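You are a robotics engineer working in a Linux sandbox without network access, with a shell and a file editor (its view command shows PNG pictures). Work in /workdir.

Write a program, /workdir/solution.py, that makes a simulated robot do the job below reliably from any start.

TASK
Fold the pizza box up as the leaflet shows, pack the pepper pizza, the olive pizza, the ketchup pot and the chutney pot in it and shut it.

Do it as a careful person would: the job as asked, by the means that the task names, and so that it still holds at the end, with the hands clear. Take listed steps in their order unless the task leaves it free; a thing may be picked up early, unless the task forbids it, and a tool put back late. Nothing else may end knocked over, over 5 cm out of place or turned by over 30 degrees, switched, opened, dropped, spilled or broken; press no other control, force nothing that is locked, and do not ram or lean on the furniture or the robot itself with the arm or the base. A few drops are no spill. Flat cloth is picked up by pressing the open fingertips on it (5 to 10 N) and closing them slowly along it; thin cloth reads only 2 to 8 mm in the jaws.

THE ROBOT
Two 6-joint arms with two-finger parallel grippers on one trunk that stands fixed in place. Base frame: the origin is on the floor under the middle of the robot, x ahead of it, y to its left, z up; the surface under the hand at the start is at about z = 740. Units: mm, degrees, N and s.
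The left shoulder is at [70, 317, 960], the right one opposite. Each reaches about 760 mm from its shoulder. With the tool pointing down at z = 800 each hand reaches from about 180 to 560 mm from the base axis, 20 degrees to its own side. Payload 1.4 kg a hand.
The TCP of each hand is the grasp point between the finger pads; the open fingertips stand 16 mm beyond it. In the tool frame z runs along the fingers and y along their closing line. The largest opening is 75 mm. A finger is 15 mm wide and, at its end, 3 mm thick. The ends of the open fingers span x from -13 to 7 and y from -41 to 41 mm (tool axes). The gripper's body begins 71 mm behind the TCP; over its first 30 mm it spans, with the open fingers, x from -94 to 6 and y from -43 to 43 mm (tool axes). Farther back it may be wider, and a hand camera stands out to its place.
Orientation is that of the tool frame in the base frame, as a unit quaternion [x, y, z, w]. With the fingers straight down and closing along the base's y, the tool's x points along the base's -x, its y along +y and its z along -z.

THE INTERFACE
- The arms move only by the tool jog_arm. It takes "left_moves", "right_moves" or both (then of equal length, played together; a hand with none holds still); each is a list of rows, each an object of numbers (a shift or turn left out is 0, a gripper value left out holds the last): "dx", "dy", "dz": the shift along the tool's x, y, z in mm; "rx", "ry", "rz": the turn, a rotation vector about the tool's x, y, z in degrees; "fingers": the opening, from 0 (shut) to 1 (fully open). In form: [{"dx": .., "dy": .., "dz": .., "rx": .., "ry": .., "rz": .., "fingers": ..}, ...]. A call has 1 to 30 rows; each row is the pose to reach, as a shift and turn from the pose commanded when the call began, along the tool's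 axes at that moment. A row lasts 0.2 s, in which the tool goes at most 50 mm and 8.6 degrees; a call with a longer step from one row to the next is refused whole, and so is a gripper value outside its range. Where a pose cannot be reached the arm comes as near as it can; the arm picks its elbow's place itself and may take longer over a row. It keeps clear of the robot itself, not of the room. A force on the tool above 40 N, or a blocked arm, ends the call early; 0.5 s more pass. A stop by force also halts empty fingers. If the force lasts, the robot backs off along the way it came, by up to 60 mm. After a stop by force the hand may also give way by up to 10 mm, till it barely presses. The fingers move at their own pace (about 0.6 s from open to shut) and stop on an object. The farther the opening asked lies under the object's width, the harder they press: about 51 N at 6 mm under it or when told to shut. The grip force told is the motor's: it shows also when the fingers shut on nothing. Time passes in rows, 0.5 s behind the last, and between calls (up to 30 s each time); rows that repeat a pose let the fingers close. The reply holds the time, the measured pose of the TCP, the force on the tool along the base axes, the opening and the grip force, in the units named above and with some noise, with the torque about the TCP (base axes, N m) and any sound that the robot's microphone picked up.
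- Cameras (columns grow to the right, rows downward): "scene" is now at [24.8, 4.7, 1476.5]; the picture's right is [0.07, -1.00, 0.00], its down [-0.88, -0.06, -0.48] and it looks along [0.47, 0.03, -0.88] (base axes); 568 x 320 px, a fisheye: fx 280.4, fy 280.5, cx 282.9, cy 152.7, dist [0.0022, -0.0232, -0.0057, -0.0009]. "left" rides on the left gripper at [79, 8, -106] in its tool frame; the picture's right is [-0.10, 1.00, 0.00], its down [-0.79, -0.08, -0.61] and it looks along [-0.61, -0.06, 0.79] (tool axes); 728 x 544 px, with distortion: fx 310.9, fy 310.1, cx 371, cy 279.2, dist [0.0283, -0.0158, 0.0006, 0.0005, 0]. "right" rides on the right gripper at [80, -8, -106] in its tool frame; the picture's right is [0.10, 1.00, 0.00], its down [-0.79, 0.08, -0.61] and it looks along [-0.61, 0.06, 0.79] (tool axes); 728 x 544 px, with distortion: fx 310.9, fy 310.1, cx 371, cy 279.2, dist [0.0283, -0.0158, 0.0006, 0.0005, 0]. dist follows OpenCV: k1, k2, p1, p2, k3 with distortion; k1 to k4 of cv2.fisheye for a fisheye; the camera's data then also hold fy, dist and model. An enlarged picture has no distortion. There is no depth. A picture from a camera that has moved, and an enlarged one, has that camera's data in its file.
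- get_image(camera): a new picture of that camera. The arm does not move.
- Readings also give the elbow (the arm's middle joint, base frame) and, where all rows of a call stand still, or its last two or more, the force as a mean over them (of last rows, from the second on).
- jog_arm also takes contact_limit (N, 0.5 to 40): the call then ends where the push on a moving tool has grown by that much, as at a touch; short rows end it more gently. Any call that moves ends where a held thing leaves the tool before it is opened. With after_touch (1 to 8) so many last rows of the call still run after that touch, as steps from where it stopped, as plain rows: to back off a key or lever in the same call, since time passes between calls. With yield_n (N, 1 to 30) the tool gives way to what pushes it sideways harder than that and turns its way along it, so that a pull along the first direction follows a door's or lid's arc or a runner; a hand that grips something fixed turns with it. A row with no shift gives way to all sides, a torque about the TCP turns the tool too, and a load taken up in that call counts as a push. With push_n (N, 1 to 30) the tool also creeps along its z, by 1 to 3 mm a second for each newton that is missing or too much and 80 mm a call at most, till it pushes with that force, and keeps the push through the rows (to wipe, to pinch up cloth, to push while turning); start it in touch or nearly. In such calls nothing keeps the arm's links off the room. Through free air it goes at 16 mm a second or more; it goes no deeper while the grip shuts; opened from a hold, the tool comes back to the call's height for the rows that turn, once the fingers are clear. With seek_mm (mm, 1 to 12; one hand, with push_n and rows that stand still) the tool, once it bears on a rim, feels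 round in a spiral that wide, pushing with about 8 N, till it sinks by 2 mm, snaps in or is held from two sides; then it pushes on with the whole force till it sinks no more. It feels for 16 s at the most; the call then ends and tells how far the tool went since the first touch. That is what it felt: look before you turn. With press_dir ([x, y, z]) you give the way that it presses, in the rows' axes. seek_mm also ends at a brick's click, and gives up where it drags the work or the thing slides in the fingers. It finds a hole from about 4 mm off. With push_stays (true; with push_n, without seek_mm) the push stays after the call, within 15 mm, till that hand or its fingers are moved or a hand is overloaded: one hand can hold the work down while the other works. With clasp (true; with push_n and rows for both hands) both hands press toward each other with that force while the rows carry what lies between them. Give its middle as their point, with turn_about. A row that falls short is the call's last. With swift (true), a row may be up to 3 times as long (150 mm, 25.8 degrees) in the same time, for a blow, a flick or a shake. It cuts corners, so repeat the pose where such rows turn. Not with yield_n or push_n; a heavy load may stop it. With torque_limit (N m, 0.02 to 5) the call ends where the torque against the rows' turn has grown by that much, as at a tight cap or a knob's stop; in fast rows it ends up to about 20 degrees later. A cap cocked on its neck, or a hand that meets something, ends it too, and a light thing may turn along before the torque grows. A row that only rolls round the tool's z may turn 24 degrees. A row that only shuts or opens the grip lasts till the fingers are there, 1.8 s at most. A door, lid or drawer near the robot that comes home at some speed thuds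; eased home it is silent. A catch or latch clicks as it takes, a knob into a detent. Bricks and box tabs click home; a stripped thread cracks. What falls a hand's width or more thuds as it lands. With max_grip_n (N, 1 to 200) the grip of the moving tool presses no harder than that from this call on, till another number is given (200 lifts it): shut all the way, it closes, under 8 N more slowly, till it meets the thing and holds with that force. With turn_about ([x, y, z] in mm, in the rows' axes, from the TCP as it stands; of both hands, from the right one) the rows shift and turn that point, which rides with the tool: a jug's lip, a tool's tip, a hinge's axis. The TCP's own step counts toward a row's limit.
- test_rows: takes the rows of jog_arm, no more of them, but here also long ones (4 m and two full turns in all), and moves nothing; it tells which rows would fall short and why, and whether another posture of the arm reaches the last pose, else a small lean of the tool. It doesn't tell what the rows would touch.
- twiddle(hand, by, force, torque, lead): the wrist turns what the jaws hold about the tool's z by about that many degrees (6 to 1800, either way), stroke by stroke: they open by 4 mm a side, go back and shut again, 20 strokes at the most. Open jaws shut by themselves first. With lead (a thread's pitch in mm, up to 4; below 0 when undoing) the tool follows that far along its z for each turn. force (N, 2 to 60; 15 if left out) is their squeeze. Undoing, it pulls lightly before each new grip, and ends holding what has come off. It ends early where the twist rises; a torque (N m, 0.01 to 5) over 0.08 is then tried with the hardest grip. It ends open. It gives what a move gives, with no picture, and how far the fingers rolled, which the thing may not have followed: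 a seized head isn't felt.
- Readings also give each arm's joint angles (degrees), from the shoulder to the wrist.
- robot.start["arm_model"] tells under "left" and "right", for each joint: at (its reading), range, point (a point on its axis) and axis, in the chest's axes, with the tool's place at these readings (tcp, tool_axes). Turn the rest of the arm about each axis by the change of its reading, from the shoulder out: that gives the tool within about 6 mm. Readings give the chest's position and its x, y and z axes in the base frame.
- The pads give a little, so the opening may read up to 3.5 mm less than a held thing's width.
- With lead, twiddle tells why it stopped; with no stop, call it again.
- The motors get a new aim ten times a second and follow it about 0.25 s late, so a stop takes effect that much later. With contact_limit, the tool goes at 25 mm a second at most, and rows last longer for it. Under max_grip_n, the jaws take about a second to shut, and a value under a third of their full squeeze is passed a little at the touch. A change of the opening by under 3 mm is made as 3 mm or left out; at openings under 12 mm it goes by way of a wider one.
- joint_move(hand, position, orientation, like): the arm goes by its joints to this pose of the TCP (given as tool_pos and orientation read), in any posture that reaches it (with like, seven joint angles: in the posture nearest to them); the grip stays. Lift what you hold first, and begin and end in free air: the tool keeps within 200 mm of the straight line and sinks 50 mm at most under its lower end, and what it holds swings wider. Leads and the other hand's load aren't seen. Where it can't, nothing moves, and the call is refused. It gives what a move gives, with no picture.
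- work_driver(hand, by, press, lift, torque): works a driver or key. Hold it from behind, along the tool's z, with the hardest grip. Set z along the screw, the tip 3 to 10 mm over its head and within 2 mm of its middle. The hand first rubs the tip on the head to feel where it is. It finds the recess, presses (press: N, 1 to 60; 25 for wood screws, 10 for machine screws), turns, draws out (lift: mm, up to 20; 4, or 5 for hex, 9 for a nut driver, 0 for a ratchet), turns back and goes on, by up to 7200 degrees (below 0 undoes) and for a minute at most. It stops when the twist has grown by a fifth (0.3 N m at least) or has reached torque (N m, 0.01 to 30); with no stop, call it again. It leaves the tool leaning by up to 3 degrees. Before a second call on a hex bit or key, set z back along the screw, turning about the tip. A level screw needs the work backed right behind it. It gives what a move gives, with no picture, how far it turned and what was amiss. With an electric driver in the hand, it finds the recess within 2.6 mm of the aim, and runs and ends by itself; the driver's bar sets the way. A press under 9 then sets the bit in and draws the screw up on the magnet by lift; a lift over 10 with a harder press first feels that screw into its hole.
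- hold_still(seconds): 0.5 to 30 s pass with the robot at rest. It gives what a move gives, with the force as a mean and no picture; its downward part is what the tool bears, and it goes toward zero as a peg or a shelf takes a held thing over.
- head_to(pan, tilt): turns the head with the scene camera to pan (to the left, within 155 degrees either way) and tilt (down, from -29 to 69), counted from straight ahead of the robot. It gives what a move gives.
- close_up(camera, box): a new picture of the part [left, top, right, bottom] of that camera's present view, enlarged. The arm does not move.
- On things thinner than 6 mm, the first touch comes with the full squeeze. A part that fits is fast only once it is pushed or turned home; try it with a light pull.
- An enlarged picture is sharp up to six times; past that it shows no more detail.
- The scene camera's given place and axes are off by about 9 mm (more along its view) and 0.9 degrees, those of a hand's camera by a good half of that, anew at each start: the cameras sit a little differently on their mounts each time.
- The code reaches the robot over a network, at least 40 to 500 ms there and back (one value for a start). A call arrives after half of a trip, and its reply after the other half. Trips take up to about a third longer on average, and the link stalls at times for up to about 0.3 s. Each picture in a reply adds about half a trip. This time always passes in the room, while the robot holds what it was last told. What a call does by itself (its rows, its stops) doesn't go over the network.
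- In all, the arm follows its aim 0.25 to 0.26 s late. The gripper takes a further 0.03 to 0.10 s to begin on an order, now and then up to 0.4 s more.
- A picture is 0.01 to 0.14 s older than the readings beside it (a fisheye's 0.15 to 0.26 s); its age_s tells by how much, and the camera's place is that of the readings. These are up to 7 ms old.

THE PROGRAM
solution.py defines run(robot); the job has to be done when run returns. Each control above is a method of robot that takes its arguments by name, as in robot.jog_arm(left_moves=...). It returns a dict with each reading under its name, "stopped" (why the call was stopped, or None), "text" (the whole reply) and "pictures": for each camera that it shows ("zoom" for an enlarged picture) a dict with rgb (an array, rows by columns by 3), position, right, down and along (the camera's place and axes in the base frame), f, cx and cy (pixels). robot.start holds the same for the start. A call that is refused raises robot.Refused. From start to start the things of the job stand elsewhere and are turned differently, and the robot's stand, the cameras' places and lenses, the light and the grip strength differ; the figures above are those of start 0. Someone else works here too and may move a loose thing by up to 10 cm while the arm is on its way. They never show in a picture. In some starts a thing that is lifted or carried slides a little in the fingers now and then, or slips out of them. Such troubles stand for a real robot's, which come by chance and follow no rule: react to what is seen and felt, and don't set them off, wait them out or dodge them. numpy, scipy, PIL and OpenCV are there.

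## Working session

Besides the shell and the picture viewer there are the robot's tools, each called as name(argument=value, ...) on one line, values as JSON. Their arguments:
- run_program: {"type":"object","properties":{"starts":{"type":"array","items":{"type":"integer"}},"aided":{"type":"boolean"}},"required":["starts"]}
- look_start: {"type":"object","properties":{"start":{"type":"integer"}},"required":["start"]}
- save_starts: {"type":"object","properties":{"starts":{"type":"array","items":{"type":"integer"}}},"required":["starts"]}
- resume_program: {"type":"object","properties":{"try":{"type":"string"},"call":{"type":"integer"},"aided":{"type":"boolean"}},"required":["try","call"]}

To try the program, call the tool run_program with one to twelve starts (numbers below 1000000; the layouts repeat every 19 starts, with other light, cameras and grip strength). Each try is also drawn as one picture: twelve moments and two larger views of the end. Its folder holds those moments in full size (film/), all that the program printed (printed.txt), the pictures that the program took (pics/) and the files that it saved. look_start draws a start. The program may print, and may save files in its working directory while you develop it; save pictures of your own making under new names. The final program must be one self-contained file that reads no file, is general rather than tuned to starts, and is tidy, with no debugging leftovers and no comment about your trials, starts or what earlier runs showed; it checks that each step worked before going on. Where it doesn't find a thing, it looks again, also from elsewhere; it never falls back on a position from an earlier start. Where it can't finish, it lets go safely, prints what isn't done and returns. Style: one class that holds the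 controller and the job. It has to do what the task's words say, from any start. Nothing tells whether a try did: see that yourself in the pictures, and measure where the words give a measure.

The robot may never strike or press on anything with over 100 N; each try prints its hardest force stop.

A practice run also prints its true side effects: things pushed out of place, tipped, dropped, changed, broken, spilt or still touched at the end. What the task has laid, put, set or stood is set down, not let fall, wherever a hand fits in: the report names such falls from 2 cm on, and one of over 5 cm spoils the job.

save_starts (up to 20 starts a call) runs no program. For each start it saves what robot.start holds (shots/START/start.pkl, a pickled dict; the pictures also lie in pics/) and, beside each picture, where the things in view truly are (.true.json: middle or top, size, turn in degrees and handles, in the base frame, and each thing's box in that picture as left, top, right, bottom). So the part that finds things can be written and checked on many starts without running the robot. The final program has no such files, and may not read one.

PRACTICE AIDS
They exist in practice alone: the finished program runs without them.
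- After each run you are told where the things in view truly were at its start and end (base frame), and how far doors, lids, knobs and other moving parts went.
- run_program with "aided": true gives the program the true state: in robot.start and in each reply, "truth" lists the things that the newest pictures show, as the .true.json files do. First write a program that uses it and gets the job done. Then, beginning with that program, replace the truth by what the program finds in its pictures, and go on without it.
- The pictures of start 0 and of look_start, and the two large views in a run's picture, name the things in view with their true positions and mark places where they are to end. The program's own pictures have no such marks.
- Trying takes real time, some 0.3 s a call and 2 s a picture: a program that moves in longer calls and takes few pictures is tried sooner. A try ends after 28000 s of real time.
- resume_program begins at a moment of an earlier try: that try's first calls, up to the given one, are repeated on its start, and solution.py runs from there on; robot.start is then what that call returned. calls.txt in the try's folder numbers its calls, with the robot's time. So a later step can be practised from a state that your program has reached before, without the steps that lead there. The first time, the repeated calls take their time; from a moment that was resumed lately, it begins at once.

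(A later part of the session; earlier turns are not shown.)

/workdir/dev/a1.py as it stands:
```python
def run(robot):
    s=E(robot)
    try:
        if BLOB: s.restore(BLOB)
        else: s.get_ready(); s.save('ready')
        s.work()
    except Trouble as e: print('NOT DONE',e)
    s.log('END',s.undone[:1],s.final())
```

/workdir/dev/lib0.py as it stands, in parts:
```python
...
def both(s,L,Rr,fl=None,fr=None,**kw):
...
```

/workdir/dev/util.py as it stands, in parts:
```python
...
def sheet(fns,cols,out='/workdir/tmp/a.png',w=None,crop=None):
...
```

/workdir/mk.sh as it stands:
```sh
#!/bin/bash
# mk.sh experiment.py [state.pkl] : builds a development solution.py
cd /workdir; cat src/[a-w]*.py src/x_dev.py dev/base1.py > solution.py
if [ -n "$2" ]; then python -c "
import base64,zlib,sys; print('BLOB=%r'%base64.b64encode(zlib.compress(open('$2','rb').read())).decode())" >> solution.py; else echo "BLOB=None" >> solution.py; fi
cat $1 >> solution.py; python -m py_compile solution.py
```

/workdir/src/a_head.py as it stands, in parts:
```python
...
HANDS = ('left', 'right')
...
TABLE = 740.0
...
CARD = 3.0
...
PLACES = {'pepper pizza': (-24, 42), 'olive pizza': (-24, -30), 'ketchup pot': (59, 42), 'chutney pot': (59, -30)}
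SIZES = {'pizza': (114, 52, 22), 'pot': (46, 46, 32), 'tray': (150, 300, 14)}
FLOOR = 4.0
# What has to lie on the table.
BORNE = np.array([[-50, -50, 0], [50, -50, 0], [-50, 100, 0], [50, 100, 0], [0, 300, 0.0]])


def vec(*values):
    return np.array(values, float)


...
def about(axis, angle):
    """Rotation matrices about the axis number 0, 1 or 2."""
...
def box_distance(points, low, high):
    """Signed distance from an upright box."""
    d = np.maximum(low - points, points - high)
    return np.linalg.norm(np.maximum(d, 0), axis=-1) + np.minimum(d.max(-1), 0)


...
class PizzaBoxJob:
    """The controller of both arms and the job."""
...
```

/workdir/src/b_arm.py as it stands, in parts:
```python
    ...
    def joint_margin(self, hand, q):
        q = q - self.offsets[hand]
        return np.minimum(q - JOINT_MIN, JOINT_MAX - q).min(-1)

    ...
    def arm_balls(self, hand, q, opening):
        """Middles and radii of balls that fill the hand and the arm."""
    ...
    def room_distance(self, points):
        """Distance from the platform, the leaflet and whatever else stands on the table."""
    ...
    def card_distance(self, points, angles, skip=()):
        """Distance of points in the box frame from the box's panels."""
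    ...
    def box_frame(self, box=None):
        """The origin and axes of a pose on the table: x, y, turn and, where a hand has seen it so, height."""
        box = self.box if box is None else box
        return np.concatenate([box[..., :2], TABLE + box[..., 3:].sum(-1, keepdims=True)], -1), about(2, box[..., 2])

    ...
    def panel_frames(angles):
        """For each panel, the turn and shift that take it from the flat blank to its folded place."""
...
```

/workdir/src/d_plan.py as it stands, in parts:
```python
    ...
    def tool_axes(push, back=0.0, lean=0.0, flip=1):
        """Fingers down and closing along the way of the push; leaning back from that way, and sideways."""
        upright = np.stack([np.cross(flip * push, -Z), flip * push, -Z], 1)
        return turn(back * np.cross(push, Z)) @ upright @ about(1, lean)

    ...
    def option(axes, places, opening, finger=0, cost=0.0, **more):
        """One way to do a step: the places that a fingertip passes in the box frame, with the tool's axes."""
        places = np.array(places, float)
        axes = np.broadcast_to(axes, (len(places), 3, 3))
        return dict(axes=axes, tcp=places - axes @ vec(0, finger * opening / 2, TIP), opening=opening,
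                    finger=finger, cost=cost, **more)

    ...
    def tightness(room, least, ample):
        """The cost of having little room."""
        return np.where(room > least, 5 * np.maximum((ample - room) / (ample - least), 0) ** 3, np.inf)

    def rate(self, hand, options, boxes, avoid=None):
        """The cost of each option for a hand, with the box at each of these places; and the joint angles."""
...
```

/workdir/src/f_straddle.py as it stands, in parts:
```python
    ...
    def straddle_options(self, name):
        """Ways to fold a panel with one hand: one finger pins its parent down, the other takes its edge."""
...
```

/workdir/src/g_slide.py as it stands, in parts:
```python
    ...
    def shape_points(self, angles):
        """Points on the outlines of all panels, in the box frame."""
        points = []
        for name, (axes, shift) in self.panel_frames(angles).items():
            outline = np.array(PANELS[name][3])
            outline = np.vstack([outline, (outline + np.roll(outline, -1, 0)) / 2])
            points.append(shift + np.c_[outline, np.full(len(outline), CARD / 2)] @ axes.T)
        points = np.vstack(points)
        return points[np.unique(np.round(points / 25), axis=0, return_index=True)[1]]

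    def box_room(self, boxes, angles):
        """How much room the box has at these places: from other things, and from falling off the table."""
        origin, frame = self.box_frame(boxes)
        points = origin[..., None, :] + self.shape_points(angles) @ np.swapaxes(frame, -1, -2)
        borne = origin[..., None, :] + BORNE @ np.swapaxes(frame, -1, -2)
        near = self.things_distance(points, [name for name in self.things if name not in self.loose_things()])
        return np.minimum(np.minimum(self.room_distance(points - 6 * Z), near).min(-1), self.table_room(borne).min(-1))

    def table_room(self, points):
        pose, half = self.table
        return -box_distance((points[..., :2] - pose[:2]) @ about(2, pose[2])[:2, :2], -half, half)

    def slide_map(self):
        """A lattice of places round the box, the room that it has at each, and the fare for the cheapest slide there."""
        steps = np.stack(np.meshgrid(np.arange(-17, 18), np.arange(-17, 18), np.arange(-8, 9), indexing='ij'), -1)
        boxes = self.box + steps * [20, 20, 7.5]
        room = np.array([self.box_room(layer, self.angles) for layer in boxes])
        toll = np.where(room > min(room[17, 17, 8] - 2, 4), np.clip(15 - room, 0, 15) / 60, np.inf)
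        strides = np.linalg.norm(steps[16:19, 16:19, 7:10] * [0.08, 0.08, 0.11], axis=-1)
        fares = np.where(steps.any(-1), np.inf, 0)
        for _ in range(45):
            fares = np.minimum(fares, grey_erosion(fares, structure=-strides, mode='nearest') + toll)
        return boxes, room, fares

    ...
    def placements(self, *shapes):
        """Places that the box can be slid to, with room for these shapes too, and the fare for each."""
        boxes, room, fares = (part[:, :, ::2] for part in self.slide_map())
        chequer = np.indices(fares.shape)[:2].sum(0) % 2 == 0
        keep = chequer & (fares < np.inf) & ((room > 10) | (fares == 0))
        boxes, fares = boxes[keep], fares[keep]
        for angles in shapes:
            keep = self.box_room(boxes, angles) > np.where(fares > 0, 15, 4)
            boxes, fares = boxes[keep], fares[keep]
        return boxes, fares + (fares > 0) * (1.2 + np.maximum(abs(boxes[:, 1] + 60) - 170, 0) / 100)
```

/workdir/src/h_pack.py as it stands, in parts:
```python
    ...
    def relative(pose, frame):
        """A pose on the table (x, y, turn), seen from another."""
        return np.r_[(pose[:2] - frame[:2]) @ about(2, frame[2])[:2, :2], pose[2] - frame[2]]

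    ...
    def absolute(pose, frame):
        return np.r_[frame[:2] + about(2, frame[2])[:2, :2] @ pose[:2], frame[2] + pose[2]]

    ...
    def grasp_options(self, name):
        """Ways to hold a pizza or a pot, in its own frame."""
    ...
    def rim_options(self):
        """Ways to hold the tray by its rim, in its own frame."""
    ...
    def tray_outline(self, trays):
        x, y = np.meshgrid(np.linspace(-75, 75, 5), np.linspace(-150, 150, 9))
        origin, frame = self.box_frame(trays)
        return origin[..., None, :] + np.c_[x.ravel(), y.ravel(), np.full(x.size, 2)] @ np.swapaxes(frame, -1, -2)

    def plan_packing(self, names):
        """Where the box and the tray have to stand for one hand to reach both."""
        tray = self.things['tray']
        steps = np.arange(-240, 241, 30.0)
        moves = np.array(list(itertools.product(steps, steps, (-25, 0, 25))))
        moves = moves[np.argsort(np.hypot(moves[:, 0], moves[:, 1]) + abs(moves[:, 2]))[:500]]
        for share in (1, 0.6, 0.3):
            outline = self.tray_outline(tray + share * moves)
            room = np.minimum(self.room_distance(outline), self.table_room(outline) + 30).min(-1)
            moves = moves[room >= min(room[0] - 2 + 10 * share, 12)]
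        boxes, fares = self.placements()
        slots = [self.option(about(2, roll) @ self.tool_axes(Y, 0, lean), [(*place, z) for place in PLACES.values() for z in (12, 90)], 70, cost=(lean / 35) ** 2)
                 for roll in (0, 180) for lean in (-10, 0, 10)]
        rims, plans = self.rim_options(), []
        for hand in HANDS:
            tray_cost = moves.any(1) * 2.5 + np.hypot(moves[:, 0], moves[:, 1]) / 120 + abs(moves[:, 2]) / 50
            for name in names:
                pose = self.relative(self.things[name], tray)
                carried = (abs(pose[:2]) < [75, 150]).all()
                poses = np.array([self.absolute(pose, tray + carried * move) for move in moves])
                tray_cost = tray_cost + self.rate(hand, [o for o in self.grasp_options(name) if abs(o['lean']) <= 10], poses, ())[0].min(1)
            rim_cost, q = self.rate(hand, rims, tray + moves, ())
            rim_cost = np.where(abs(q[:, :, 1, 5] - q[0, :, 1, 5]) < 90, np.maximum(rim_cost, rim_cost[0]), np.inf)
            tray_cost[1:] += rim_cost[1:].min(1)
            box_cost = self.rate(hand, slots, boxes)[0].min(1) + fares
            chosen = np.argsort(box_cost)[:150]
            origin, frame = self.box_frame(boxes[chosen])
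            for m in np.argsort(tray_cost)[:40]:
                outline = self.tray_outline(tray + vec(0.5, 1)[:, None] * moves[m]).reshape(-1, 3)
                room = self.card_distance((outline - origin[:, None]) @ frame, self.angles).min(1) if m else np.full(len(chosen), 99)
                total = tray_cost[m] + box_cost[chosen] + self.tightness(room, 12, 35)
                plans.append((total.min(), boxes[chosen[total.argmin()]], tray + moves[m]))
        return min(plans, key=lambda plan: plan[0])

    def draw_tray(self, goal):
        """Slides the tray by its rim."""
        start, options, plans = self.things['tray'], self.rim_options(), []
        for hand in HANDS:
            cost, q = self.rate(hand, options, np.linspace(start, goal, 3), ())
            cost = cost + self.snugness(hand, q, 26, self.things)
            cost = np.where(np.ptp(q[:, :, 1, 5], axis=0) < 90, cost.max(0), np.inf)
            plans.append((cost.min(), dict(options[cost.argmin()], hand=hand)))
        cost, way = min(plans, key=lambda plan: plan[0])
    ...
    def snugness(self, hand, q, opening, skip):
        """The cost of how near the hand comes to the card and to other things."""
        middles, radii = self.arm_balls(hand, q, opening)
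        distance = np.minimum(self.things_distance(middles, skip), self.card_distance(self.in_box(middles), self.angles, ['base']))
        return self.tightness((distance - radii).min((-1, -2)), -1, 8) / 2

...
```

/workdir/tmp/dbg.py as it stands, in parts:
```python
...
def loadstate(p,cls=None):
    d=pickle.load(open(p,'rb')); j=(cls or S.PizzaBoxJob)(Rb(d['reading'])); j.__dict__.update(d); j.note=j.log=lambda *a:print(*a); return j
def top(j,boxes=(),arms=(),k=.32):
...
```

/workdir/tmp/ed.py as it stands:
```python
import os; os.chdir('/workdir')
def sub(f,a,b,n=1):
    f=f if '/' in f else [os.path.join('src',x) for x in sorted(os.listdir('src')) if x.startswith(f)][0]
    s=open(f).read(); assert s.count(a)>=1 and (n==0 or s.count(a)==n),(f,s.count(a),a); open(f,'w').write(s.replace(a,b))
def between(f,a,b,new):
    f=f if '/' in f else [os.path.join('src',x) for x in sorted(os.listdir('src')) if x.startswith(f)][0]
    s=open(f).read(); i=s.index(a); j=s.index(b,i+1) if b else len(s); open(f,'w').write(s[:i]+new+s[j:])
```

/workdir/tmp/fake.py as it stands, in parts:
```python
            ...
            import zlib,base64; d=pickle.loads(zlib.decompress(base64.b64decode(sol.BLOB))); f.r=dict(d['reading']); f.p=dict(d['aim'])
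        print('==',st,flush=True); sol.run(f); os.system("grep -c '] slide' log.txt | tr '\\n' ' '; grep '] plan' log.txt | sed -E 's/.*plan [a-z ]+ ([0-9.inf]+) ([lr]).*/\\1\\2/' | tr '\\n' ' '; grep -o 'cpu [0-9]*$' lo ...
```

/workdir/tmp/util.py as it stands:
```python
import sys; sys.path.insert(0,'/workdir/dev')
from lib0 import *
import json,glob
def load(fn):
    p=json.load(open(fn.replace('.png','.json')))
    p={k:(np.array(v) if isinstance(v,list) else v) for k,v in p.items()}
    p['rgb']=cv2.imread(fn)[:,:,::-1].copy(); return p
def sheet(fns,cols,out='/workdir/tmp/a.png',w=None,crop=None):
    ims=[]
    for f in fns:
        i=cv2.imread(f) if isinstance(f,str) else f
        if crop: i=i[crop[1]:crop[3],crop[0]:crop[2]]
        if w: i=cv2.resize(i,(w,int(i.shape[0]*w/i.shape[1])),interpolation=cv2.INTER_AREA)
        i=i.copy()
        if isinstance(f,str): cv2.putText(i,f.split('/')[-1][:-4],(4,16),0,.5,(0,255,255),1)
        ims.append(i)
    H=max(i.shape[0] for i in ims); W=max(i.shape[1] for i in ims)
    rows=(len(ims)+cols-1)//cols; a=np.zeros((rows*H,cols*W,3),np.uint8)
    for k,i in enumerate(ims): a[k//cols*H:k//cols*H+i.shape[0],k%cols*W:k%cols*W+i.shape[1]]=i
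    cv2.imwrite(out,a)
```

View /workdir/tmp/a.png

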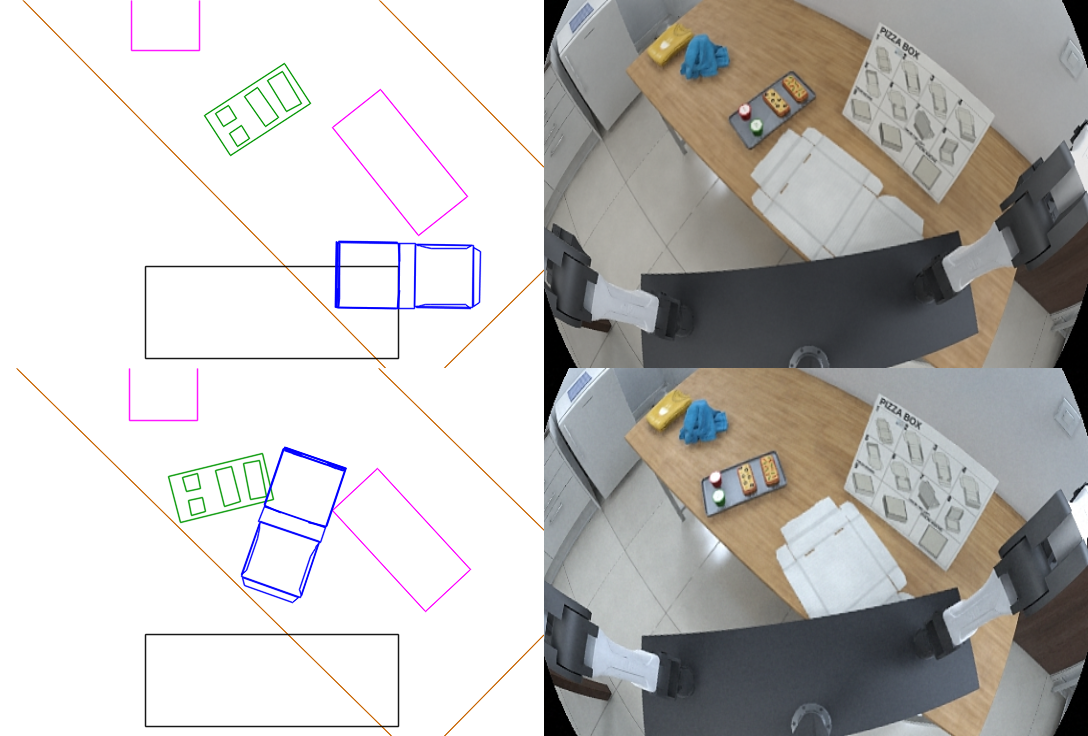

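```bash
cd /workdir/tmp; python - <<'E'
from dbg import *
import glob
j=loadstate(sorted(glob.glob(f'/workdir/tmp/fk/12/state_pack*'))[0])
tray=j.things['tray']; rims=j.rim_options(); print(len(rims), j.table)
for h in HANDS:
    c,q=j.rate(h,rims,tray[None],()); o=np.argsort(c[0])[:3]; print(h,c[0][o],[rims[i]['spot'] for i in o], j.joint_margin(h,q[0]).min(-1).max())
    print(sorted({tuple(rims[i]['spot'][:2]) for i in np.nonzero(np.isfinite(c[0]))[0]}))
print(sorted({tuple(o['spot'][:2]) for o in rims}))
E
grep -E 'place|slide' fk/12/log.txt | cut -c1-180
```

```text
148 (array([ 678.01,  -96.43, -135.5 ]), array([900., 396.]))
left [0.07 0.09 0.28] [array([  0.  , 148.  ,   7.33]), array([-45.  , 148.  ,   7.33]), array([  0.  , 148.  ,   8.67])] 68.35996394038087
[(np.float64(-73.0), np.float64(-37.0)), (np.float64(-73.0), np.float64(61.0)), (np.float64(-45.0), np.float64(148.0)), (np.float64(0.0), np.float64(148.0)), (np.float64(45.0), np.float64(148.0))]
right [inf inf inf] [array([  73.  , -115.  ,    8.67]), array([  73.  , -115.  ,    8.67]), array([  73.  , -115.  ,    7.33])] -10.23
[]
[(np.float64(-73.0), np.float64(-115.0)), (np.float64(-73.0), np.float64(-37.0)), (np.float64(-73.0), np.float64(61.0)), (np.float64(-45.0), np.float64(-148.0)), (np.float64(-45.0), np.float64(148.0)), (np.float64(0.0), np.float64(-148.0)), (np.float64(0.0), np.float64(148.0)), (np.float64(45.0), np.float64(-148.0)), (np.float64(45.0), np.float64(148.0)), (np.float64(73.0), np.float64(-115.0)), (np.float64(73.0), np.float64(-37.0)), (np.float64(73.0), np.float64(61.0))]
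[83 116s] place turn in the left front ear 3.72 3.09 [360.   1. 164.] box [360. -79. 134.] cpu 161
[83 116s] slide turn in the left front ear 0.0 8 r{'spot': [103.4, -55.0, 30.8], 'side': 'right'} box [360. -79. 134.] cpu 162
[215 332s] place turn in the left back ear 3.04 2.63 [ 400. -119.  134.] box [360.   1. 164.] cpu 167
[215 332s] slide turn in the left back ear 0.0 8 r{'spot': [101.6, -55.0, 30.9], 'side': 'right'} box [360.   1. 164.] cpu 168
[252 398s] place turn in the right back ear inf 2.2 [460. -99. 119.] box [ 400. -119.  134.] cpu 173
[252 398s] slide turn in the right back ear 0.0 8 l{'spot': [101.6, 0.0, 30.9], 'side': 'right'} box [ 400. -119.  134.] cpu 174
[289 467s] place fold the flap inf 2.59 [380.  21. 164.] box [460. -99. 119.] cpu 176
[289 467s] slide fold the flap 0.0 8 r{'spot': [101.6, 55.0, 30.9], 'side': 'right'} box [460. -99. 119.] cpu 177
[393 616s] place fold the right wing inf 4.35 [ 140. -299.  179.] box [380.  21. 164.] cpu 179
[393 616s] slide fold the right wing 2.0 7 r{'spot': [-101.6, 55.0, 30.9], 'side': 'left'} box [380.  21. 164.] cpu 180
[404 640s] place fold the right wing inf 2.32 [ 140.  -299.   179.1] box [ 180.  -259.   164.1] cpu 181
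[404 640s] slide fold the right wing 1.69 8 r{'spot': [-101.6, -55.0, 30.9], 'side': 'left'} box [ 180.  -259.   164.1] cpu 182
```

```bash
cd /workdir/tmp; cat > pp.py <<'E'
from dbg import *
import glob,inspect,textwrap
for L in sys.argv[1:]:
    j=loadstate(sorted(glob.glob(f'/workdir/tmp/fk/{L}/state_pack*'))[0])
    src=textwrap.dedent(inspect.getsource(PizzaBoxJob.plan_packing)).replace("        chosen = np.argsort","        print(hand,len(moves),np.sort(tray_cost)[[0,5,39]],moves[tray_cost.argmin()],np.sort(box_cost)[[0,149]],boxes[box_cost.argmin()])\n        chosen = np.argsort")
    ns=dict(vars(S)); exec(src,ns); print(ns['plan_packing'](j,list(PLACES)))
E
python pp.py 12 15
```

```text
left 335 [inf inf inf] [0. 0. 0.] [3.37  inf] [380.   -59.   134.12]
right 335 [inf inf inf] [0. 0. 0.] [2.98 6.78] [ 360.   -199.    134.12]
(np.float64(inf), array([380.  , -59.  , 134.12]), array([658. ,  45. ,  33.3]))Traceback (most recent call last):
  File "/workdir/tmp/pp.py", line 6, in <module>
    ns=dict(vars(S)); exec(src,ns); print(ns['plan_packing'](j,list(PLACES)))
                                          ~~~~~~~~~~~~~~~~~~^^^^^^^^^^^^^^^^
  File "<string>", line 26, in plan_packing
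IndexError: index 149 is out of bounds for axis 0 with size 124
```

```bash
cd /workdir/tmp; python - <<'E'
from ed import *
between('h_','    def plan_packing','    def draw_tray','''    def plan_packing(self, names):
        """Where the box and the tray have to stand for one hand to reach both. The first of the things counts most."""
        tray = self.things['tray']
        moves = np.array(list(itertools.product(np.arange(-360, 31, 30.0), np.arange(-330, 331, 30.0), (-25, 0, 25))))
        moves = moves[np.argsort(np.linalg.norm(moves, axis=1))]
        for share in (1, 0.6, 0.3):
            outline = self.tray_outline(tray + share * moves)
            room = np.minimum(self.room_distance(outline + 30 * Z), self.table_room(outline) + 30).min(-1)
            moves = moves[room >= min(room[0] - 2 + 10 * share, 12)]
        rim_costs = []
        for hand in HANDS:
            cost, q = self.rate(hand, self.rim_options(), tray + moves, ())
            rim_costs.append(np.where(abs(q[:, :, 1, 5] - q[0, :, 1, 5]) < 90, np.maximum(cost, cost[0]), np.inf).min(1))
        drawing = np.where(moves.any(1), 2.5 + np.linalg.norm(moves * [1, 1, 2.4], axis=1) / 120 + np.min(rim_costs, 0), 0)
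        moves, drawing = moves[drawing < np.inf], drawing[drawing < np.inf]
        boxes, fares = self.placements()
        slots = [self.option(about(2, roll) @ self.tool_axes(Y, 0, lean), [(*place, z) for place in PLACES.values() for z in (12, 90)],
                             70, cost=(lean / 35) ** 2) for roll in (0, 180) for lean in (-10, 0, 10)]
        plans = []
        for hand in HANDS:
            tray_cost = drawing
            for name in names:
                pose = self.relative(self.things[name], tray)
                poses = np.array([self.absolute(pose, tray + (abs(pose[:2]) < [75, 150]).all() * move) for move in moves])
                cost = self.rate(hand, [o for o in self.grasp_options(name) if abs(o['lean']) <= 10], poses, ())[0].min(1)
                tray_cost = tray_cost + (cost if name == names[0] else np.minimum(cost, 4))
            box_cost = self.rate(hand, slots, boxes)[0].min(1) + fares
            chosen = np.argsort(box_cost)[:200]
            origin, frame = self.box_frame(boxes[chosen])
            for m in np.argsort(tray_cost)[:60]:
                outline = self.tray_outline(tray + vec(0.5, 1)[:, None] * moves[m]).reshape(-1, 3)
                room = self.card_distance((outline - origin[:, None]) @ frame, self.angles).min(1) if m else np.full(len(chosen), 99)
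                total = tray_cost[m] + box_cost[chosen] + self.tightness(room, 12, 35)
                plans.append((total.min(), boxes[chosen[total.argmin()]], tray + moves[m]))
        return min(plans, key=lambda plan: plan[0])

''')
between('g_','        points = []\n','    def box_room','''        points = np.vstack([shift + np.c_[outline, np.full(len(outline), CARD / 2)] @ axes.T
                            for outline, (axes, shift) in zip(self.outlines, self.panel_frames(angles).values())])
        return points[np.unique(np.round(points / [22, 22, 60]), axis=0, return_index=True)[1]]

''')
sub('g_','self.room_distance(points - 6 * Z), near)','self.room_distance(points + 0.3 * (points - TABLE) * Z), near)')
E
cd ..; ./mk.sh dev/a1.py; cd tmp; (timeout 1500 python fake.py 12 15 0 1 2 3 4 5 > fk_a.txt 2>&1 &) ; (timeout 1500 python fake.py 6 7 8 9 10 11 14 17 > fk_b.txt 2>&1 &) ; sleep 480; cat fk_a.txt fk_b.txt | cut -c1-200
```

```text
== 12
2 0.0r 0.0r 3.72r 0.68r 0.43l 0.68l 1.98l 2.29r 0.62l 0.46r 0.0r cpu 32
[402 634s] END ['fold the right wing']  box[360. -79. 134.]
fold the right wing: no hand can get at it
fold the right wing: no hand can get at it
fold the right wing: no hand can get at it
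fold the right wing: no hand can get at it
fold the right wing: no hand can get at it
fold the right wing: no hand can get at it
NOT DONE could not fold the right wing
== 15
3 0.0r 0.0r 3.49r 0.26r 0.48l 0.68r 0.73l 0.65r 0.63l 0.0r 0.0r cpu 61
[415 656s] END ['fold the right wing']  box[ 307. -143.  116
fold the right wing: no hand can get at it
fold the right wing: no hand can get at it
fold the right wing: no hand can get at it
fold the right wing: no hand can get at it
fold the right wing: no hand can get at it
fold the right wing: no hand can get at it
NOT DONE could not fold the right wing
== 0
5 0.92l 0.57r 0.16l 0.2l 0.68l 0.4l 2.83r 0.81r 0.51r 0.0r 0.0r 0.27r 1.18l 0.32l 0.01l 0.02l 0.0r 1.08l cpu 105
[624 1040s] END []  box[ 340.  123. -179.]
== 1
5 0.0r 0.63r 0.16l 0.28l 0.68l 1.69l 0.69r 0.71r 0.0r 1.44r 0.03r 0.31l 0.23l 0.2l 0.22l 0.0r 1.24l cpu 156
[594 988s] END []  box[ 336. -200.  153.]
== 2
7 0.0r 0.37r 0.61l 0.6l 0.6r 1.69l 0.65r 0.75r 0.0r 0.0r 0.3r 0.31r 0.24r 0.01r 0.21r 0.36r 1.17l cpu 203
[619 1048s] END []  box[ 480. -288.  166.]
== 3
6 0.0r 0.0r 3.22r 0.19r 0.18l 0.68l 1.75l 2.46r 0.74l 0.02r 0.0r 0.13r 0.77l 0.7l 0.9l 0.45l 0.53r 0.68l cpu 238
[634 1057s] END []  box[327. -98. 120.]
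== 4
4 0.0r 0.03r 3.3r 0.23r 0.17l 0.68r 1.76l 0.65r 0.67l 0.65r 0.02r cpu 269
[426 667s] END ['fold the right wing']  box[ 283. -137.  130
fold the right wing: no hand can get at it
fold the right wing: no hand can get at it
fold the right wing: no hand can get at it
fold the right wing: no hand can get at it
fold the right wing: no hand can get at it
fold the right wing: no hand can get at it
NOT DONE could not fold the right wing
== 5
6 0.0r 0.0r 0.27l 0.25l 0.68l 0.63l 2.8r 0.94r 0.71l 0.03r 0.0r 0.01r cpu 324
[500 763s] END ['pack the pepper pizza']  box[396. -22. 149.
pack the pepper pizza: no hand can move the tray
pack the pepper pizza: no hand can move the tray
pack the pepper pizza: no hand can move the tray
pack the pepper pizza: no hand can move the tray
pack the pepper pizza: no hand can move the tray
pack the pepper pizza: no hand can move the tray
NOT DONE could not pack the pepper pizza
== 6
5 0.0r 0.02r 3.06r 0.55l 0.74r 0.91l 1.93r 0.86r 0.0r 0.06r 0.17r 0.77r 0.11r 0.33r 0.05r 0.08r 1.89l cpu 49
[601 1023s] END []  box[ 341. -292.  178.]
== 7
5 0.0r 0.0r 1.31l 0.63l 0.65r 0.63l 0.65r 0.59r 0.0r 0.27r 0.97r 0.33r 0.23l 0.3l 0.27l 0.0r 1.48l cpu 93
[577 958s] END []  box[ 432. -180.  141.]
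== 8
6 0.0r 1.12r 0.17l 0.25l 0.68l 0.85l 2.96r 0.58r 2.53l 0.07r 0.0r 0.0r 0.3l 0.29l 1.58l 0.22l 1.44r 0.76l cpu 143
[646 1073s] END []  box[340.  -9. 137.]
== 9
6 0.0r 0.0r 0.27l 0.18l 0.68l 0.6l 0.65r 0.64l 0.27r 0.0r cpu 182
[422 653s] END ['fold the right wing']  box[ 303. -124.  148
fold the right wing: no hand can get at it
fold the right wing: no hand can get at it
fold the right wing: no hand can get at it
fold the right wing: no hand can get at it
fold the right wing: no hand can get at it
fold the right wing: no hand can get at it
NOT DONE could not fold the right wing
== 10
5 0.0r 0.0r 2.76r 1.03l 0.68r 0.63l 1.15r 1.8r 0.0r 0.32r 0.0r 0.93r 0.95l 0.17r 0.44r 0.51r 1.41l cpu 217
[602 1027s] END []  box[ 283. -199.  177.]
== 11
4 0.0r 0.73r 3.54r 0.4r 0.48l 0.68l 0.7l 0.66r 1.01l 0.73r 1.63r cpu 251
[424 677s] END ['fold the right wing']  box[323. -77. 136.]
fold the right wing: no hand can get at it
fold the right wing: no hand can get at it
fold the right wing: no hand can get at it
fold the right wing: no hand can get at it
fold the right wing: no hand can get at it
fold the right wing: no hand can get at it
NOT DONE could not fold the right wing
== 14
3 0.0r 0.37r 2.72r 0.55l 0.68r 0.63l 0.69r 0.59r 0.0r 0.0r 0.49r 1.68l 0.18l 0.72l 0.18l 0.41r 1.49l cpu 288
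[555 944s] END []  box[ 387. -235.  176.]
== 17
7 0.0r 0.11r 0.17l 3.32l 1.91r 0.64l 2.01r 0.62r 0.01r 0.27r 0.27r 0.31r 0.22r 0.01r 0.68r 0.37r 1.16l cpu 342
[622 1053s] END []  box[ 436. -300.  150.]
```

```bash
cd /workdir/tmp; cat > rw.py <<'E'
from dbg import *
import glob
ims=[]
for L in sys.argv[1:]:
    j=loadstate(sorted(glob.glob(f'/workdir/tmp/fk/{L}/state_fold_the_right_wing*'))[0])
    o=j.straddle_options('right wing')
    x,y,a=np.meshgrid(np.arange(250,700,25.),np.arange(-350,300,25.),np.arange(60,240,10.),indexing='ij'); B=np.c_[x.ravel(),y.ravel(),a.ravel()]
    room=j.box_room(B,j.angles); B,room=B[room>0],room[room>0]
    c=np.min([j.rate(h,o,B)[0].min(1) for h in HANDS],0)
    bx,fa=j.placements(); print(L,j.box,'room here',j.box_room(j.box,j.angles),len(o),len(B),np.isfinite(c).sum(),len(bx),bx.min(0),bx.max(0))
    k=np.argsort(c-np.minimum(room,20)/10)[:30:10]; print(np.c_[B[k],c[k],room[k]])
    ims.append(top(j,B[k[:2]]))
sheet(ims,2)
E
python rw.py 12 15 4 9
```

```text
12 [380.  21. 164.] room here 31.04201938647327 21 422 21 6 [ 320. -239.  134.] [440.  21. 164.]
[[ 525.   -100.    120.      0.27   13.48]
 [ 475.    -50.    140.      1.66    8.39]
 [ 500.   -125.    120.      4.63    5.91]]
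15 [387.  57. 161.] room here 15.421276699669022 21 364 20 7 [ 327. -163.  146.] [407.  77. 161.]
[[ 500.    -75.    130.      0.66   15.09]
 [ 475.    -75.    140.      1.66    0.4 ]
 [ 500.   -100.    110.       inf    1.54]]
4 [423. -77. 145.] room here 8.00167003084698 21 391 7 21 [ 303. -297.  130.] [443. -17. 175.]
[[ 500.   -100.    140.      0.27    6.83]
 [ 475.   -100.    120.       inf    3.48]
 [ 450.   -150.    130.       inf    3.23]]
9 [423.  36. 148.] room here 8.273764178730058 21 399 17 8 [283.  16. 148.] [443.  96. 178.]
[[450.    25.   150.     0.99  19.93]
 [525.   -50.   100.     0.27   0.21]
 [475.   -50.   120.      inf   8.  ]]
```

View /workdir/tmp/a.png

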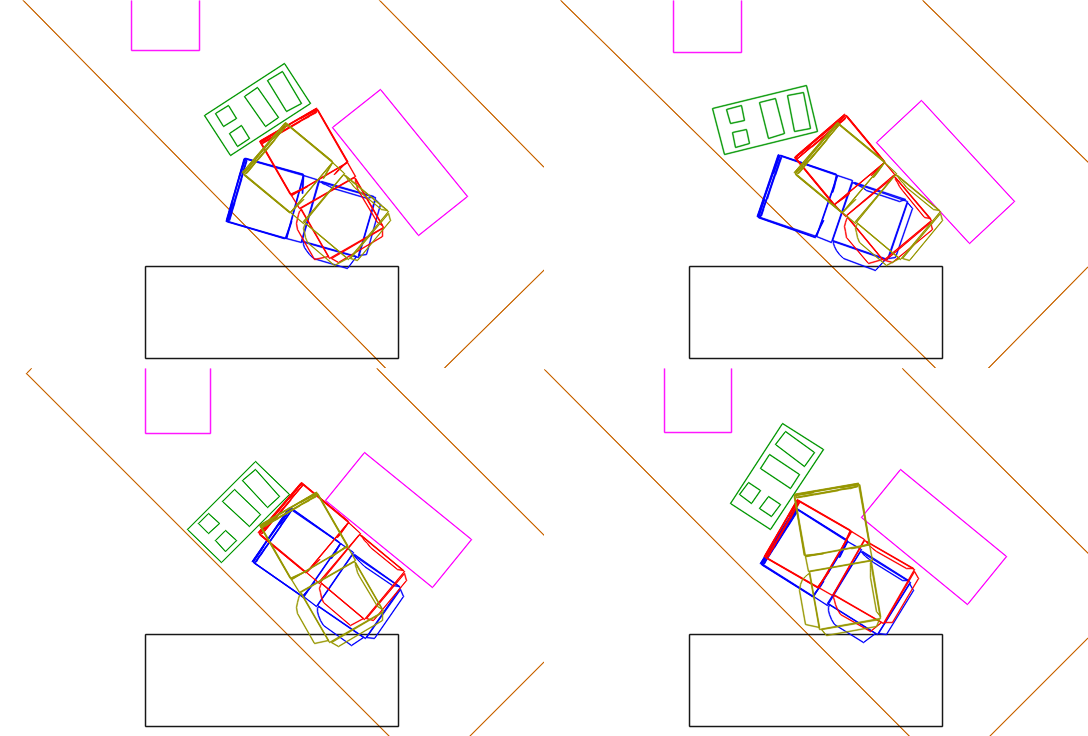

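```bash
cd /workdir/tmp; python - <<'E'
from ed import *
between('g_','        boxes, room, fares = (part[:, :, ::2]','@@@',"") if 0 else None
between('g_','        boxes, room, fares = (part[:, :, ::2]',None,'''        boxes, room, fares = self.slide_map()
        keep = (fares < np.inf) & ((room > 0) | (fares == 0))
        boxes, room, fares = boxes[keep], room[keep], fares[keep]
        keep = (self.random.random(len(fares)) < 900 / len(fares)) | (fares == 0)
        boxes, room, fares = boxes[keep], room[keep], fares[keep]
        for angles in shapes:
            keep = self.box_room(boxes, angles) > np.where(fares > 0, 15, 4)
            boxes, room, fares = boxes[keep], room[keep], fares[keep]
        return boxes, fares + (fares > 0) * (1.2 + np.maximum(abs(boxes[:, 1] + 60) - 170, 0) / 100 + np.maximum(16 - room, 0) / 10)
''')
sub('g_','0.3 * (points - TABLE)','0.2 * (points - TABLE)')
sub('g_','min(room[17, 17, 8] - 2, 4), np.clip(15 - room, 0, 15) / 60','min(room[17, 17, 8] - 2, -3), np.clip(15 - room, 0, 20) / 60')
E
grep -E 'packing|place|slide|tray' fk/5/log.txt | tail -8 | cut -c1-200; python - <<'E'
from dbg import *
import glob
j=loadstate(sorted(glob.glob(f'/workdir/tmp/fk/5/state_pack*'))[0])
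c,b,t=j.plan_packing(list(PLACES)); print(c,b,t,j.box,j.things['tray']); o=j.rim_options()
for h in HANDS:
    cost,q=j.rate(h,o,np.linspace(j.things['tray'],t,3),()); k=np.argsort(cost.max(0))[:4]; print(h,cost[:,k].T,j.snugness(h,q,26,j.things)[:,k].T,[o[i]['spot'] for i in k])
a=top(j); j.things['tray']=t; sheet([a,top(j,[b])],2)
E
```

```text
[417 650s] slide fold the right wing 0.0 8 l{'spot': [101.6, -55.0, 30.9], 'side': 'right'} box [436.  58. 149.] cpu 305
[483 746s] packing pack the pepper pizza inf 11.78 [356.  58. 164.] [568.  189.  197.2] box [436.  98. 164.] cpu 308
[483 746s] slide pack the pepper pizza 0.0 8 l{'spot': [101.6, -55.0, 30.9], 'side': 'right'} box [436.  98. 164.] cpu 309
[495 763s] packing pack the pepper pizza inf 10.2 [356.  58. 164.] [568.  189.  197.2] box [356.  58. 164.] cpu 312
[496 763s] packing pack the pepper pizza inf 10.2 [356.  58. 164.] [568.  189.  197.2] box [356.  58. 164.] cpu 315
[497 763s] packing pack the pepper pizza inf 10.2 [356.  58. 164.] [568.  189.  197.2] box [356.  58. 164.] cpu 318
[498 763s] packing pack the pepper pizza inf 10.2 [356.  58. 164.] [568.  189.  197.2] box [356.  58. 164.] cpu 321
[499 763s] packing pack the pepper pizza inf 10.2 [356.  58. 164.] [568.  189.  197.2] box [356.  58. 164.] cpu 324
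10.198108421580667 [356.  58. 164.] [568.  189.  197.2] [356.  58. 164.] [688.  219.  172.2]
left [[0.28 0.28 0.28]
 [0.86 0.86 0.86]
 [1.6  1.6  1.6 ]
 [ inf 0.81  inf]] [[1.12  inf 2.13]
 [0.   0.    inf]
 [0.   0.    inf]
 [0.   0.   0.28]] [array([ 45.  , 148.  ,   8.67]), array([73.  , 61.  ,  8.67]), array([73.  , 61.  ,  7.33]), array([73., 61.,  6.])]
right [[inf inf inf]
 [inf inf inf]
 [inf inf inf]
 [inf inf inf]] [[ inf  inf  inf]
 [ inf  inf  inf]
 [ inf  inf  inf]
 [ inf 1.17  inf]] [array([73.  , 61.  ,  8.67]), array([73., 61.,  6.]), array([73.  , 61.  ,  7.33]), array([73.  , 61.  ,  8.67])]
```

View /workdir/tmp/a.png

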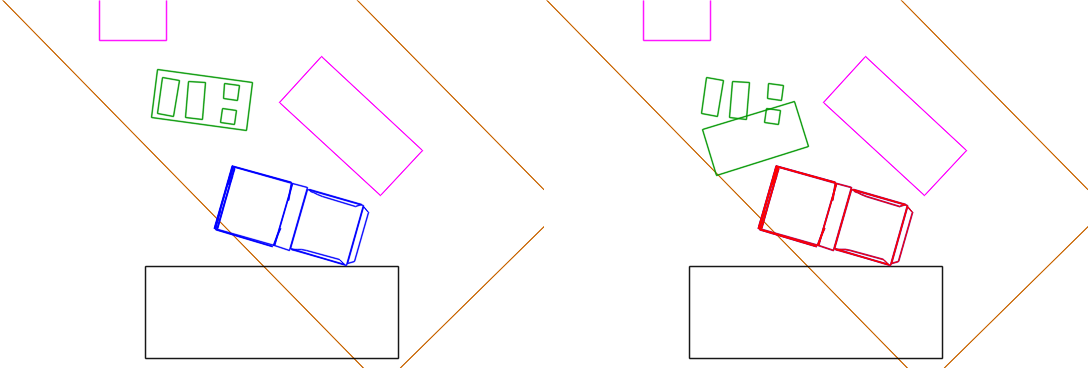

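```bash
cd /workdir/tmp; python - <<'E'
from ed import *
between('h_','        rim_costs = []','        boxes, fares = self.placements()','''        rim_costs, rim_balls = [], []
        for hand in HANDS:
            cost, q = self.rate(hand, self.rim_options(), tray + moves, ())
            cost = np.where(abs(q[:, :, 1, 5] - q[0, :, 1, 5]) < 90, np.maximum(cost, cost[0]), np.inf)
            best = np.argsort(cost)[:, :6]
            rim_costs.append(np.take_along_axis(cost, best, 1))
            middles, radii = self.arm_balls(hand, np.linspace(q[0, best, 1], q[np.arange(len(q))[:, None], best, 1], 3, axis=2), 26)
            rim_balls.append(middles)
        rim_costs, rim_balls = np.concatenate(rim_costs, 1), np.concatenate(rim_balls, 1)
        drawing = np.where(moves.any(1), 2.5 + np.linalg.norm(moves * [1, 1, 2.4], axis=1) / 120 + rim_costs.min(1), 0)
        moves, drawing, rim_costs, rim_balls = (part[drawing < np.inf] for part in (moves, drawing, rim_costs, rim_balls))
''')
between('h_','            for m in np.argsort(tray_cost)[:60]:','        return min(plans','''
            def room(points):
                return box_distance((points.reshape(-1, 3) - origin[:, None]) @ frame, *OPEN_BOX).reshape(-1, *points.shape[:-1])

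            for m in np.argsort(tray_cost)[:60]:
                total = tray_cost[m] + box_cost[chosen]
                if m:
                    total += self.tightness(room(self.tray_outline(tray + vec(0.5, 1)[:, None] * moves[m])).min((1, 2)), 10, 30)
                    total += (rim_costs[m] - rim_costs[m].min() + self.tightness((room(rim_balls[m]) - radii).min((2, 3)), 3, 15)).min(1)
                plans.append((total.min(), boxes[chosen[total.argmin()]], tray + moves[m]))
''')
sub('a_',"FLOOR = 4.0\n","FLOOR = 4.0\n# The room that the folded box takes with its lid laid back.\nOPEN_BOX = np.array([[-104.0, -99, 0], [104, 360, 53]])\n")
sub('h_','''            for m in np.argsort(tray_cost)[:60]:''','''            for m in np.argsort(tray_cost)[:min(60, np.isfinite(tray_cost).sum())]:''')
sub('h_','''        plans = []
        for hand in HANDS:
            tray_cost = drawing''','''        plans = [(np.inf, self.box, tray)]
        for hand in HANDS:
            tray_cost = drawing''')
E
cd ..; ./mk.sh dev/a1.py; cd tmp; sed -i 's/sol.run(f); os.system/so=sys.stdout; sys.stdout=open("out.txt","w"); sol.run(f); sys.stdout=so; os.system/' fake.py; (timeout 1500 python fake.py 12 15 0 1 2 3 4 5 > fk_a.txt 2>&1 &) ; (timeout 1500 python fake.py 9 11 6 7 8 10 14 17 > fk_b.txt 2>&1 &) ; sleep 450; cat fk_a.txt fk_b.txt | sed 's/ box.*//' | paste - - - | cut -c1-200
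```

```text
== 12	6 0.0r 0.0r 0.87l 0.24l 0.69l 0.72l 0.68r 0.62l 0.01r 0.0r 0.27r cpu 74	[475 733s] END ['pack the pepper pizza'] 
== 15	5 0.0r 0.0r 3.49r 0.37r 0.16l 0.68l 1.69l 0.66r 0.62l 0.0r 0.0r 0.01r cpu 150	[491 770s] END ['pack the pepper pizza'] 
== 0	4 0.92l 0.57r 0.16l 0.84l 0.68l 0.16l 0.93r 1.1r 0.0r 0.0r 0.03r 1.18l 0.32l 0.01l 0.02l 0.0r 1.08l cpu 187	[586 966s] END [] 
== 1	5 0.0r 0.63r 0.17l 0.28l 0.68l 1.69l 0.66r 4.53r 1.15r 0.0r 0.0r 0.0r 0.34l 0.39l 0.16l 0.18l 0.28r 1.1l cpu 259	[620 1027s] END [] 
== 2	6 0.0r 0.37r 0.87l 0.74l 0.6r 0.63l 0.65r 0.67r 0.0r 0.0r 0.27r 1.61l 0.08l 0.54l 0.35l 0.88r 1.17l cpu 311	[584 986s] END [] 
== 3	7 0.0r 0.0r 3.22r 0.21r 0.53l 1.02l 0.68l 2.8r 2.54r 0.74l 0.02r 0.0r 0.13r 0.77l 0.7l 0.9l 0.51l 0.57r 0.84l cpu 383	[672 1146s] END [] 
== 4	== 9	9 0.0r 0.0r 0.27l 0.18l 0.71l 0.62l 2.99r 0.94r 0.62l 0.27r 0.0r 0.32r 1.67l 0.37l 0.03l 0.01l 1.01r 0.84l cpu 62
[666 1110s] END [] 	== 11	8 0.0r 0.73r 3.54r 0.4r 0.48l 0.68l 0.42l 0.66r 0.62l 0.27r 0.0r 0.27r 0.32l 0.25l 0.01l 0.06l 1.44r 0.84l cpu 118
[655 1120s] END [] 	== 6	4 0.0r 0.0r 2.72r 0.56l 0.68r 0.8l 1.93r 1.1r 0.0r 0.0r 0.0r 0.78r 0.8l 0.7r 0.21r 0.14r 1.89l cpu 172
[587 1003s] END [] 	== 7	3 0.0r 0.0r 0.81l 0.58l 0.6r 1.69l 0.68r 0.52r 0.0r 0.0r 0.32r 0.39r 0.37l 0.67l 0.01l 0.62r 1.86l cpu 215
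[558 939s] END [] 	== 8	8 0.0r 1.12r 0.18l 0.25l 0.68l 0.69l 2.8r 0.93r 0.62l 0.0r 0.0r 0.0r 0.27l 0.26l 0.6l 0.04l 0.49r 0.74l cpu 280
[667 1125s] END [] 	== 10	8 0.0r 0.0r 1.43r 0.55l 0.68r 0.81l 0.68r 3.61r 2.2r 0.0r 0.0r 0.0r 0.95r 0.21r 0.15r 0.42r 0.57r 1.32l cpu 352
[662 1140s] END [] 	== 14	5 0.0r 0.37r 0.61l 0.6l 0.6r 0.63l 0.65r 0.59r 0.0r 0.21r 1.05r 0.02l 0.01l 0.07l 0.35l 0.09r 1.44l cpu 409
[573 966s] END [] 	== 17	
```

```bash
cd /workdir/tmp; for n in 12 15; do uniq fk/$n/out.txt; grep -E 'packing|slide|tray' fk/$n/log.txt | tail -8 | head -4| cut -c1-160; done; cat > pp.py <<'E'
from dbg import *
import glob,inspect,textwrap
ims=[]
for L in sys.argv[1:]:
    j=loadstate(sorted(glob.glob(f'/workdir/tmp/fk/{L}/state_pack*'))[0])
    src=textwrap.dedent(inspect.getsource(PizzaBoxJob.plan_packing)).replace("        chosen = np.argsort","        print(hand,len(moves),np.sort(tray_cost)[[0,5,39]],moves[tray_cost.argmin()],np.sort(box_cost)[[0,-1]],boxes[box_cost.argmin()],len(boxes)); MV.append(tray+moves[tray_cost.argmin()])\n        chosen = np.argsort")
    ns=dict(vars(S),MV=[]); exec(src,ns); c,b,t=ns['plan_packing'](j,list(PLACES)); print(c,b,t)
    for i,m in enumerate(ns['MV']): j.things[f'{i} tray']=m
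    ims.append(top(j,[b]))
sheet(ims,2)
E
python pp.py 12 15
```

```text
pack the pepper pizza: no hand can get at it
NOT DONE could not pack the pepper pizza
[299 486s] slide fold the flap 0.0 8 l{'spot': [101.6, -55.0, 30.9], 'side': 'right'} box [460.  -99.  126.5] cpu 42
[403 634s] slide fold the right wing 0.0 8 l{'spot': [101.6, 55.0, 30.9], 'side': 'right'} box [400.   21.  156.5] cpu 46
[469 733s] packing pack the pepper pizza inf inf [520.  -99.  126.5] [658.   45.   33.3] box [520.  -99.  126.5] cpu 51
[470 733s] packing pack the pepper pizza inf inf [520.  -99.  126.5] [658.   45.   33.3] box [520.  -99.  126.5] cpu 56
pack the pepper pizza: no hand can get at it
NOT DONE could not pack the pepper pizza
[315 524s] slide fold the flap 0.0 8 l{'spot': [101.6, 0.0, 30.9], 'side': 'right'} box [ 467.  -103.   123.5] cpu 119
[419 674s] slide fold the right wing 0.0 8 l{'spot': [101.6, -55.0, 30.9], 'side': 'right'} box [387.  57. 161.] cpu 123
[485 770s] packing pack the pepper pizza inf inf [427.   77.  168.5] [625.  159.   13.8] box [427.   77.  168.5] cpu 128
[486 770s] packing pack the pepper pizza inf inf [427.   77.  168.5] [625.  159.   13.8] box [427.   77.  168.5] cpu 132
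left 244 [8.53  inf  inf] [-270.  -90.  -25.] [2.23  inf] [400.  -19.  156.5] 876
right 244 [4.5  4.7  6.32] [-180.  -90.    0.] [1.75  inf] [ 500.  -119.   126.5] 876
inf [520.  -99.  126.5] [658.   45.   33.3]
left 212 [5.01  inf  inf] [-180. -120.  -25.] [0.08  inf] [427.   77.  168.5] 799
right 212 [4.94 5.13 6.4 ] [-210. -180.   25.] [1.57  inf] [407.   57.  153.5] 799
inf [427.   77.  168.5] [625.  159.   13.8]
```

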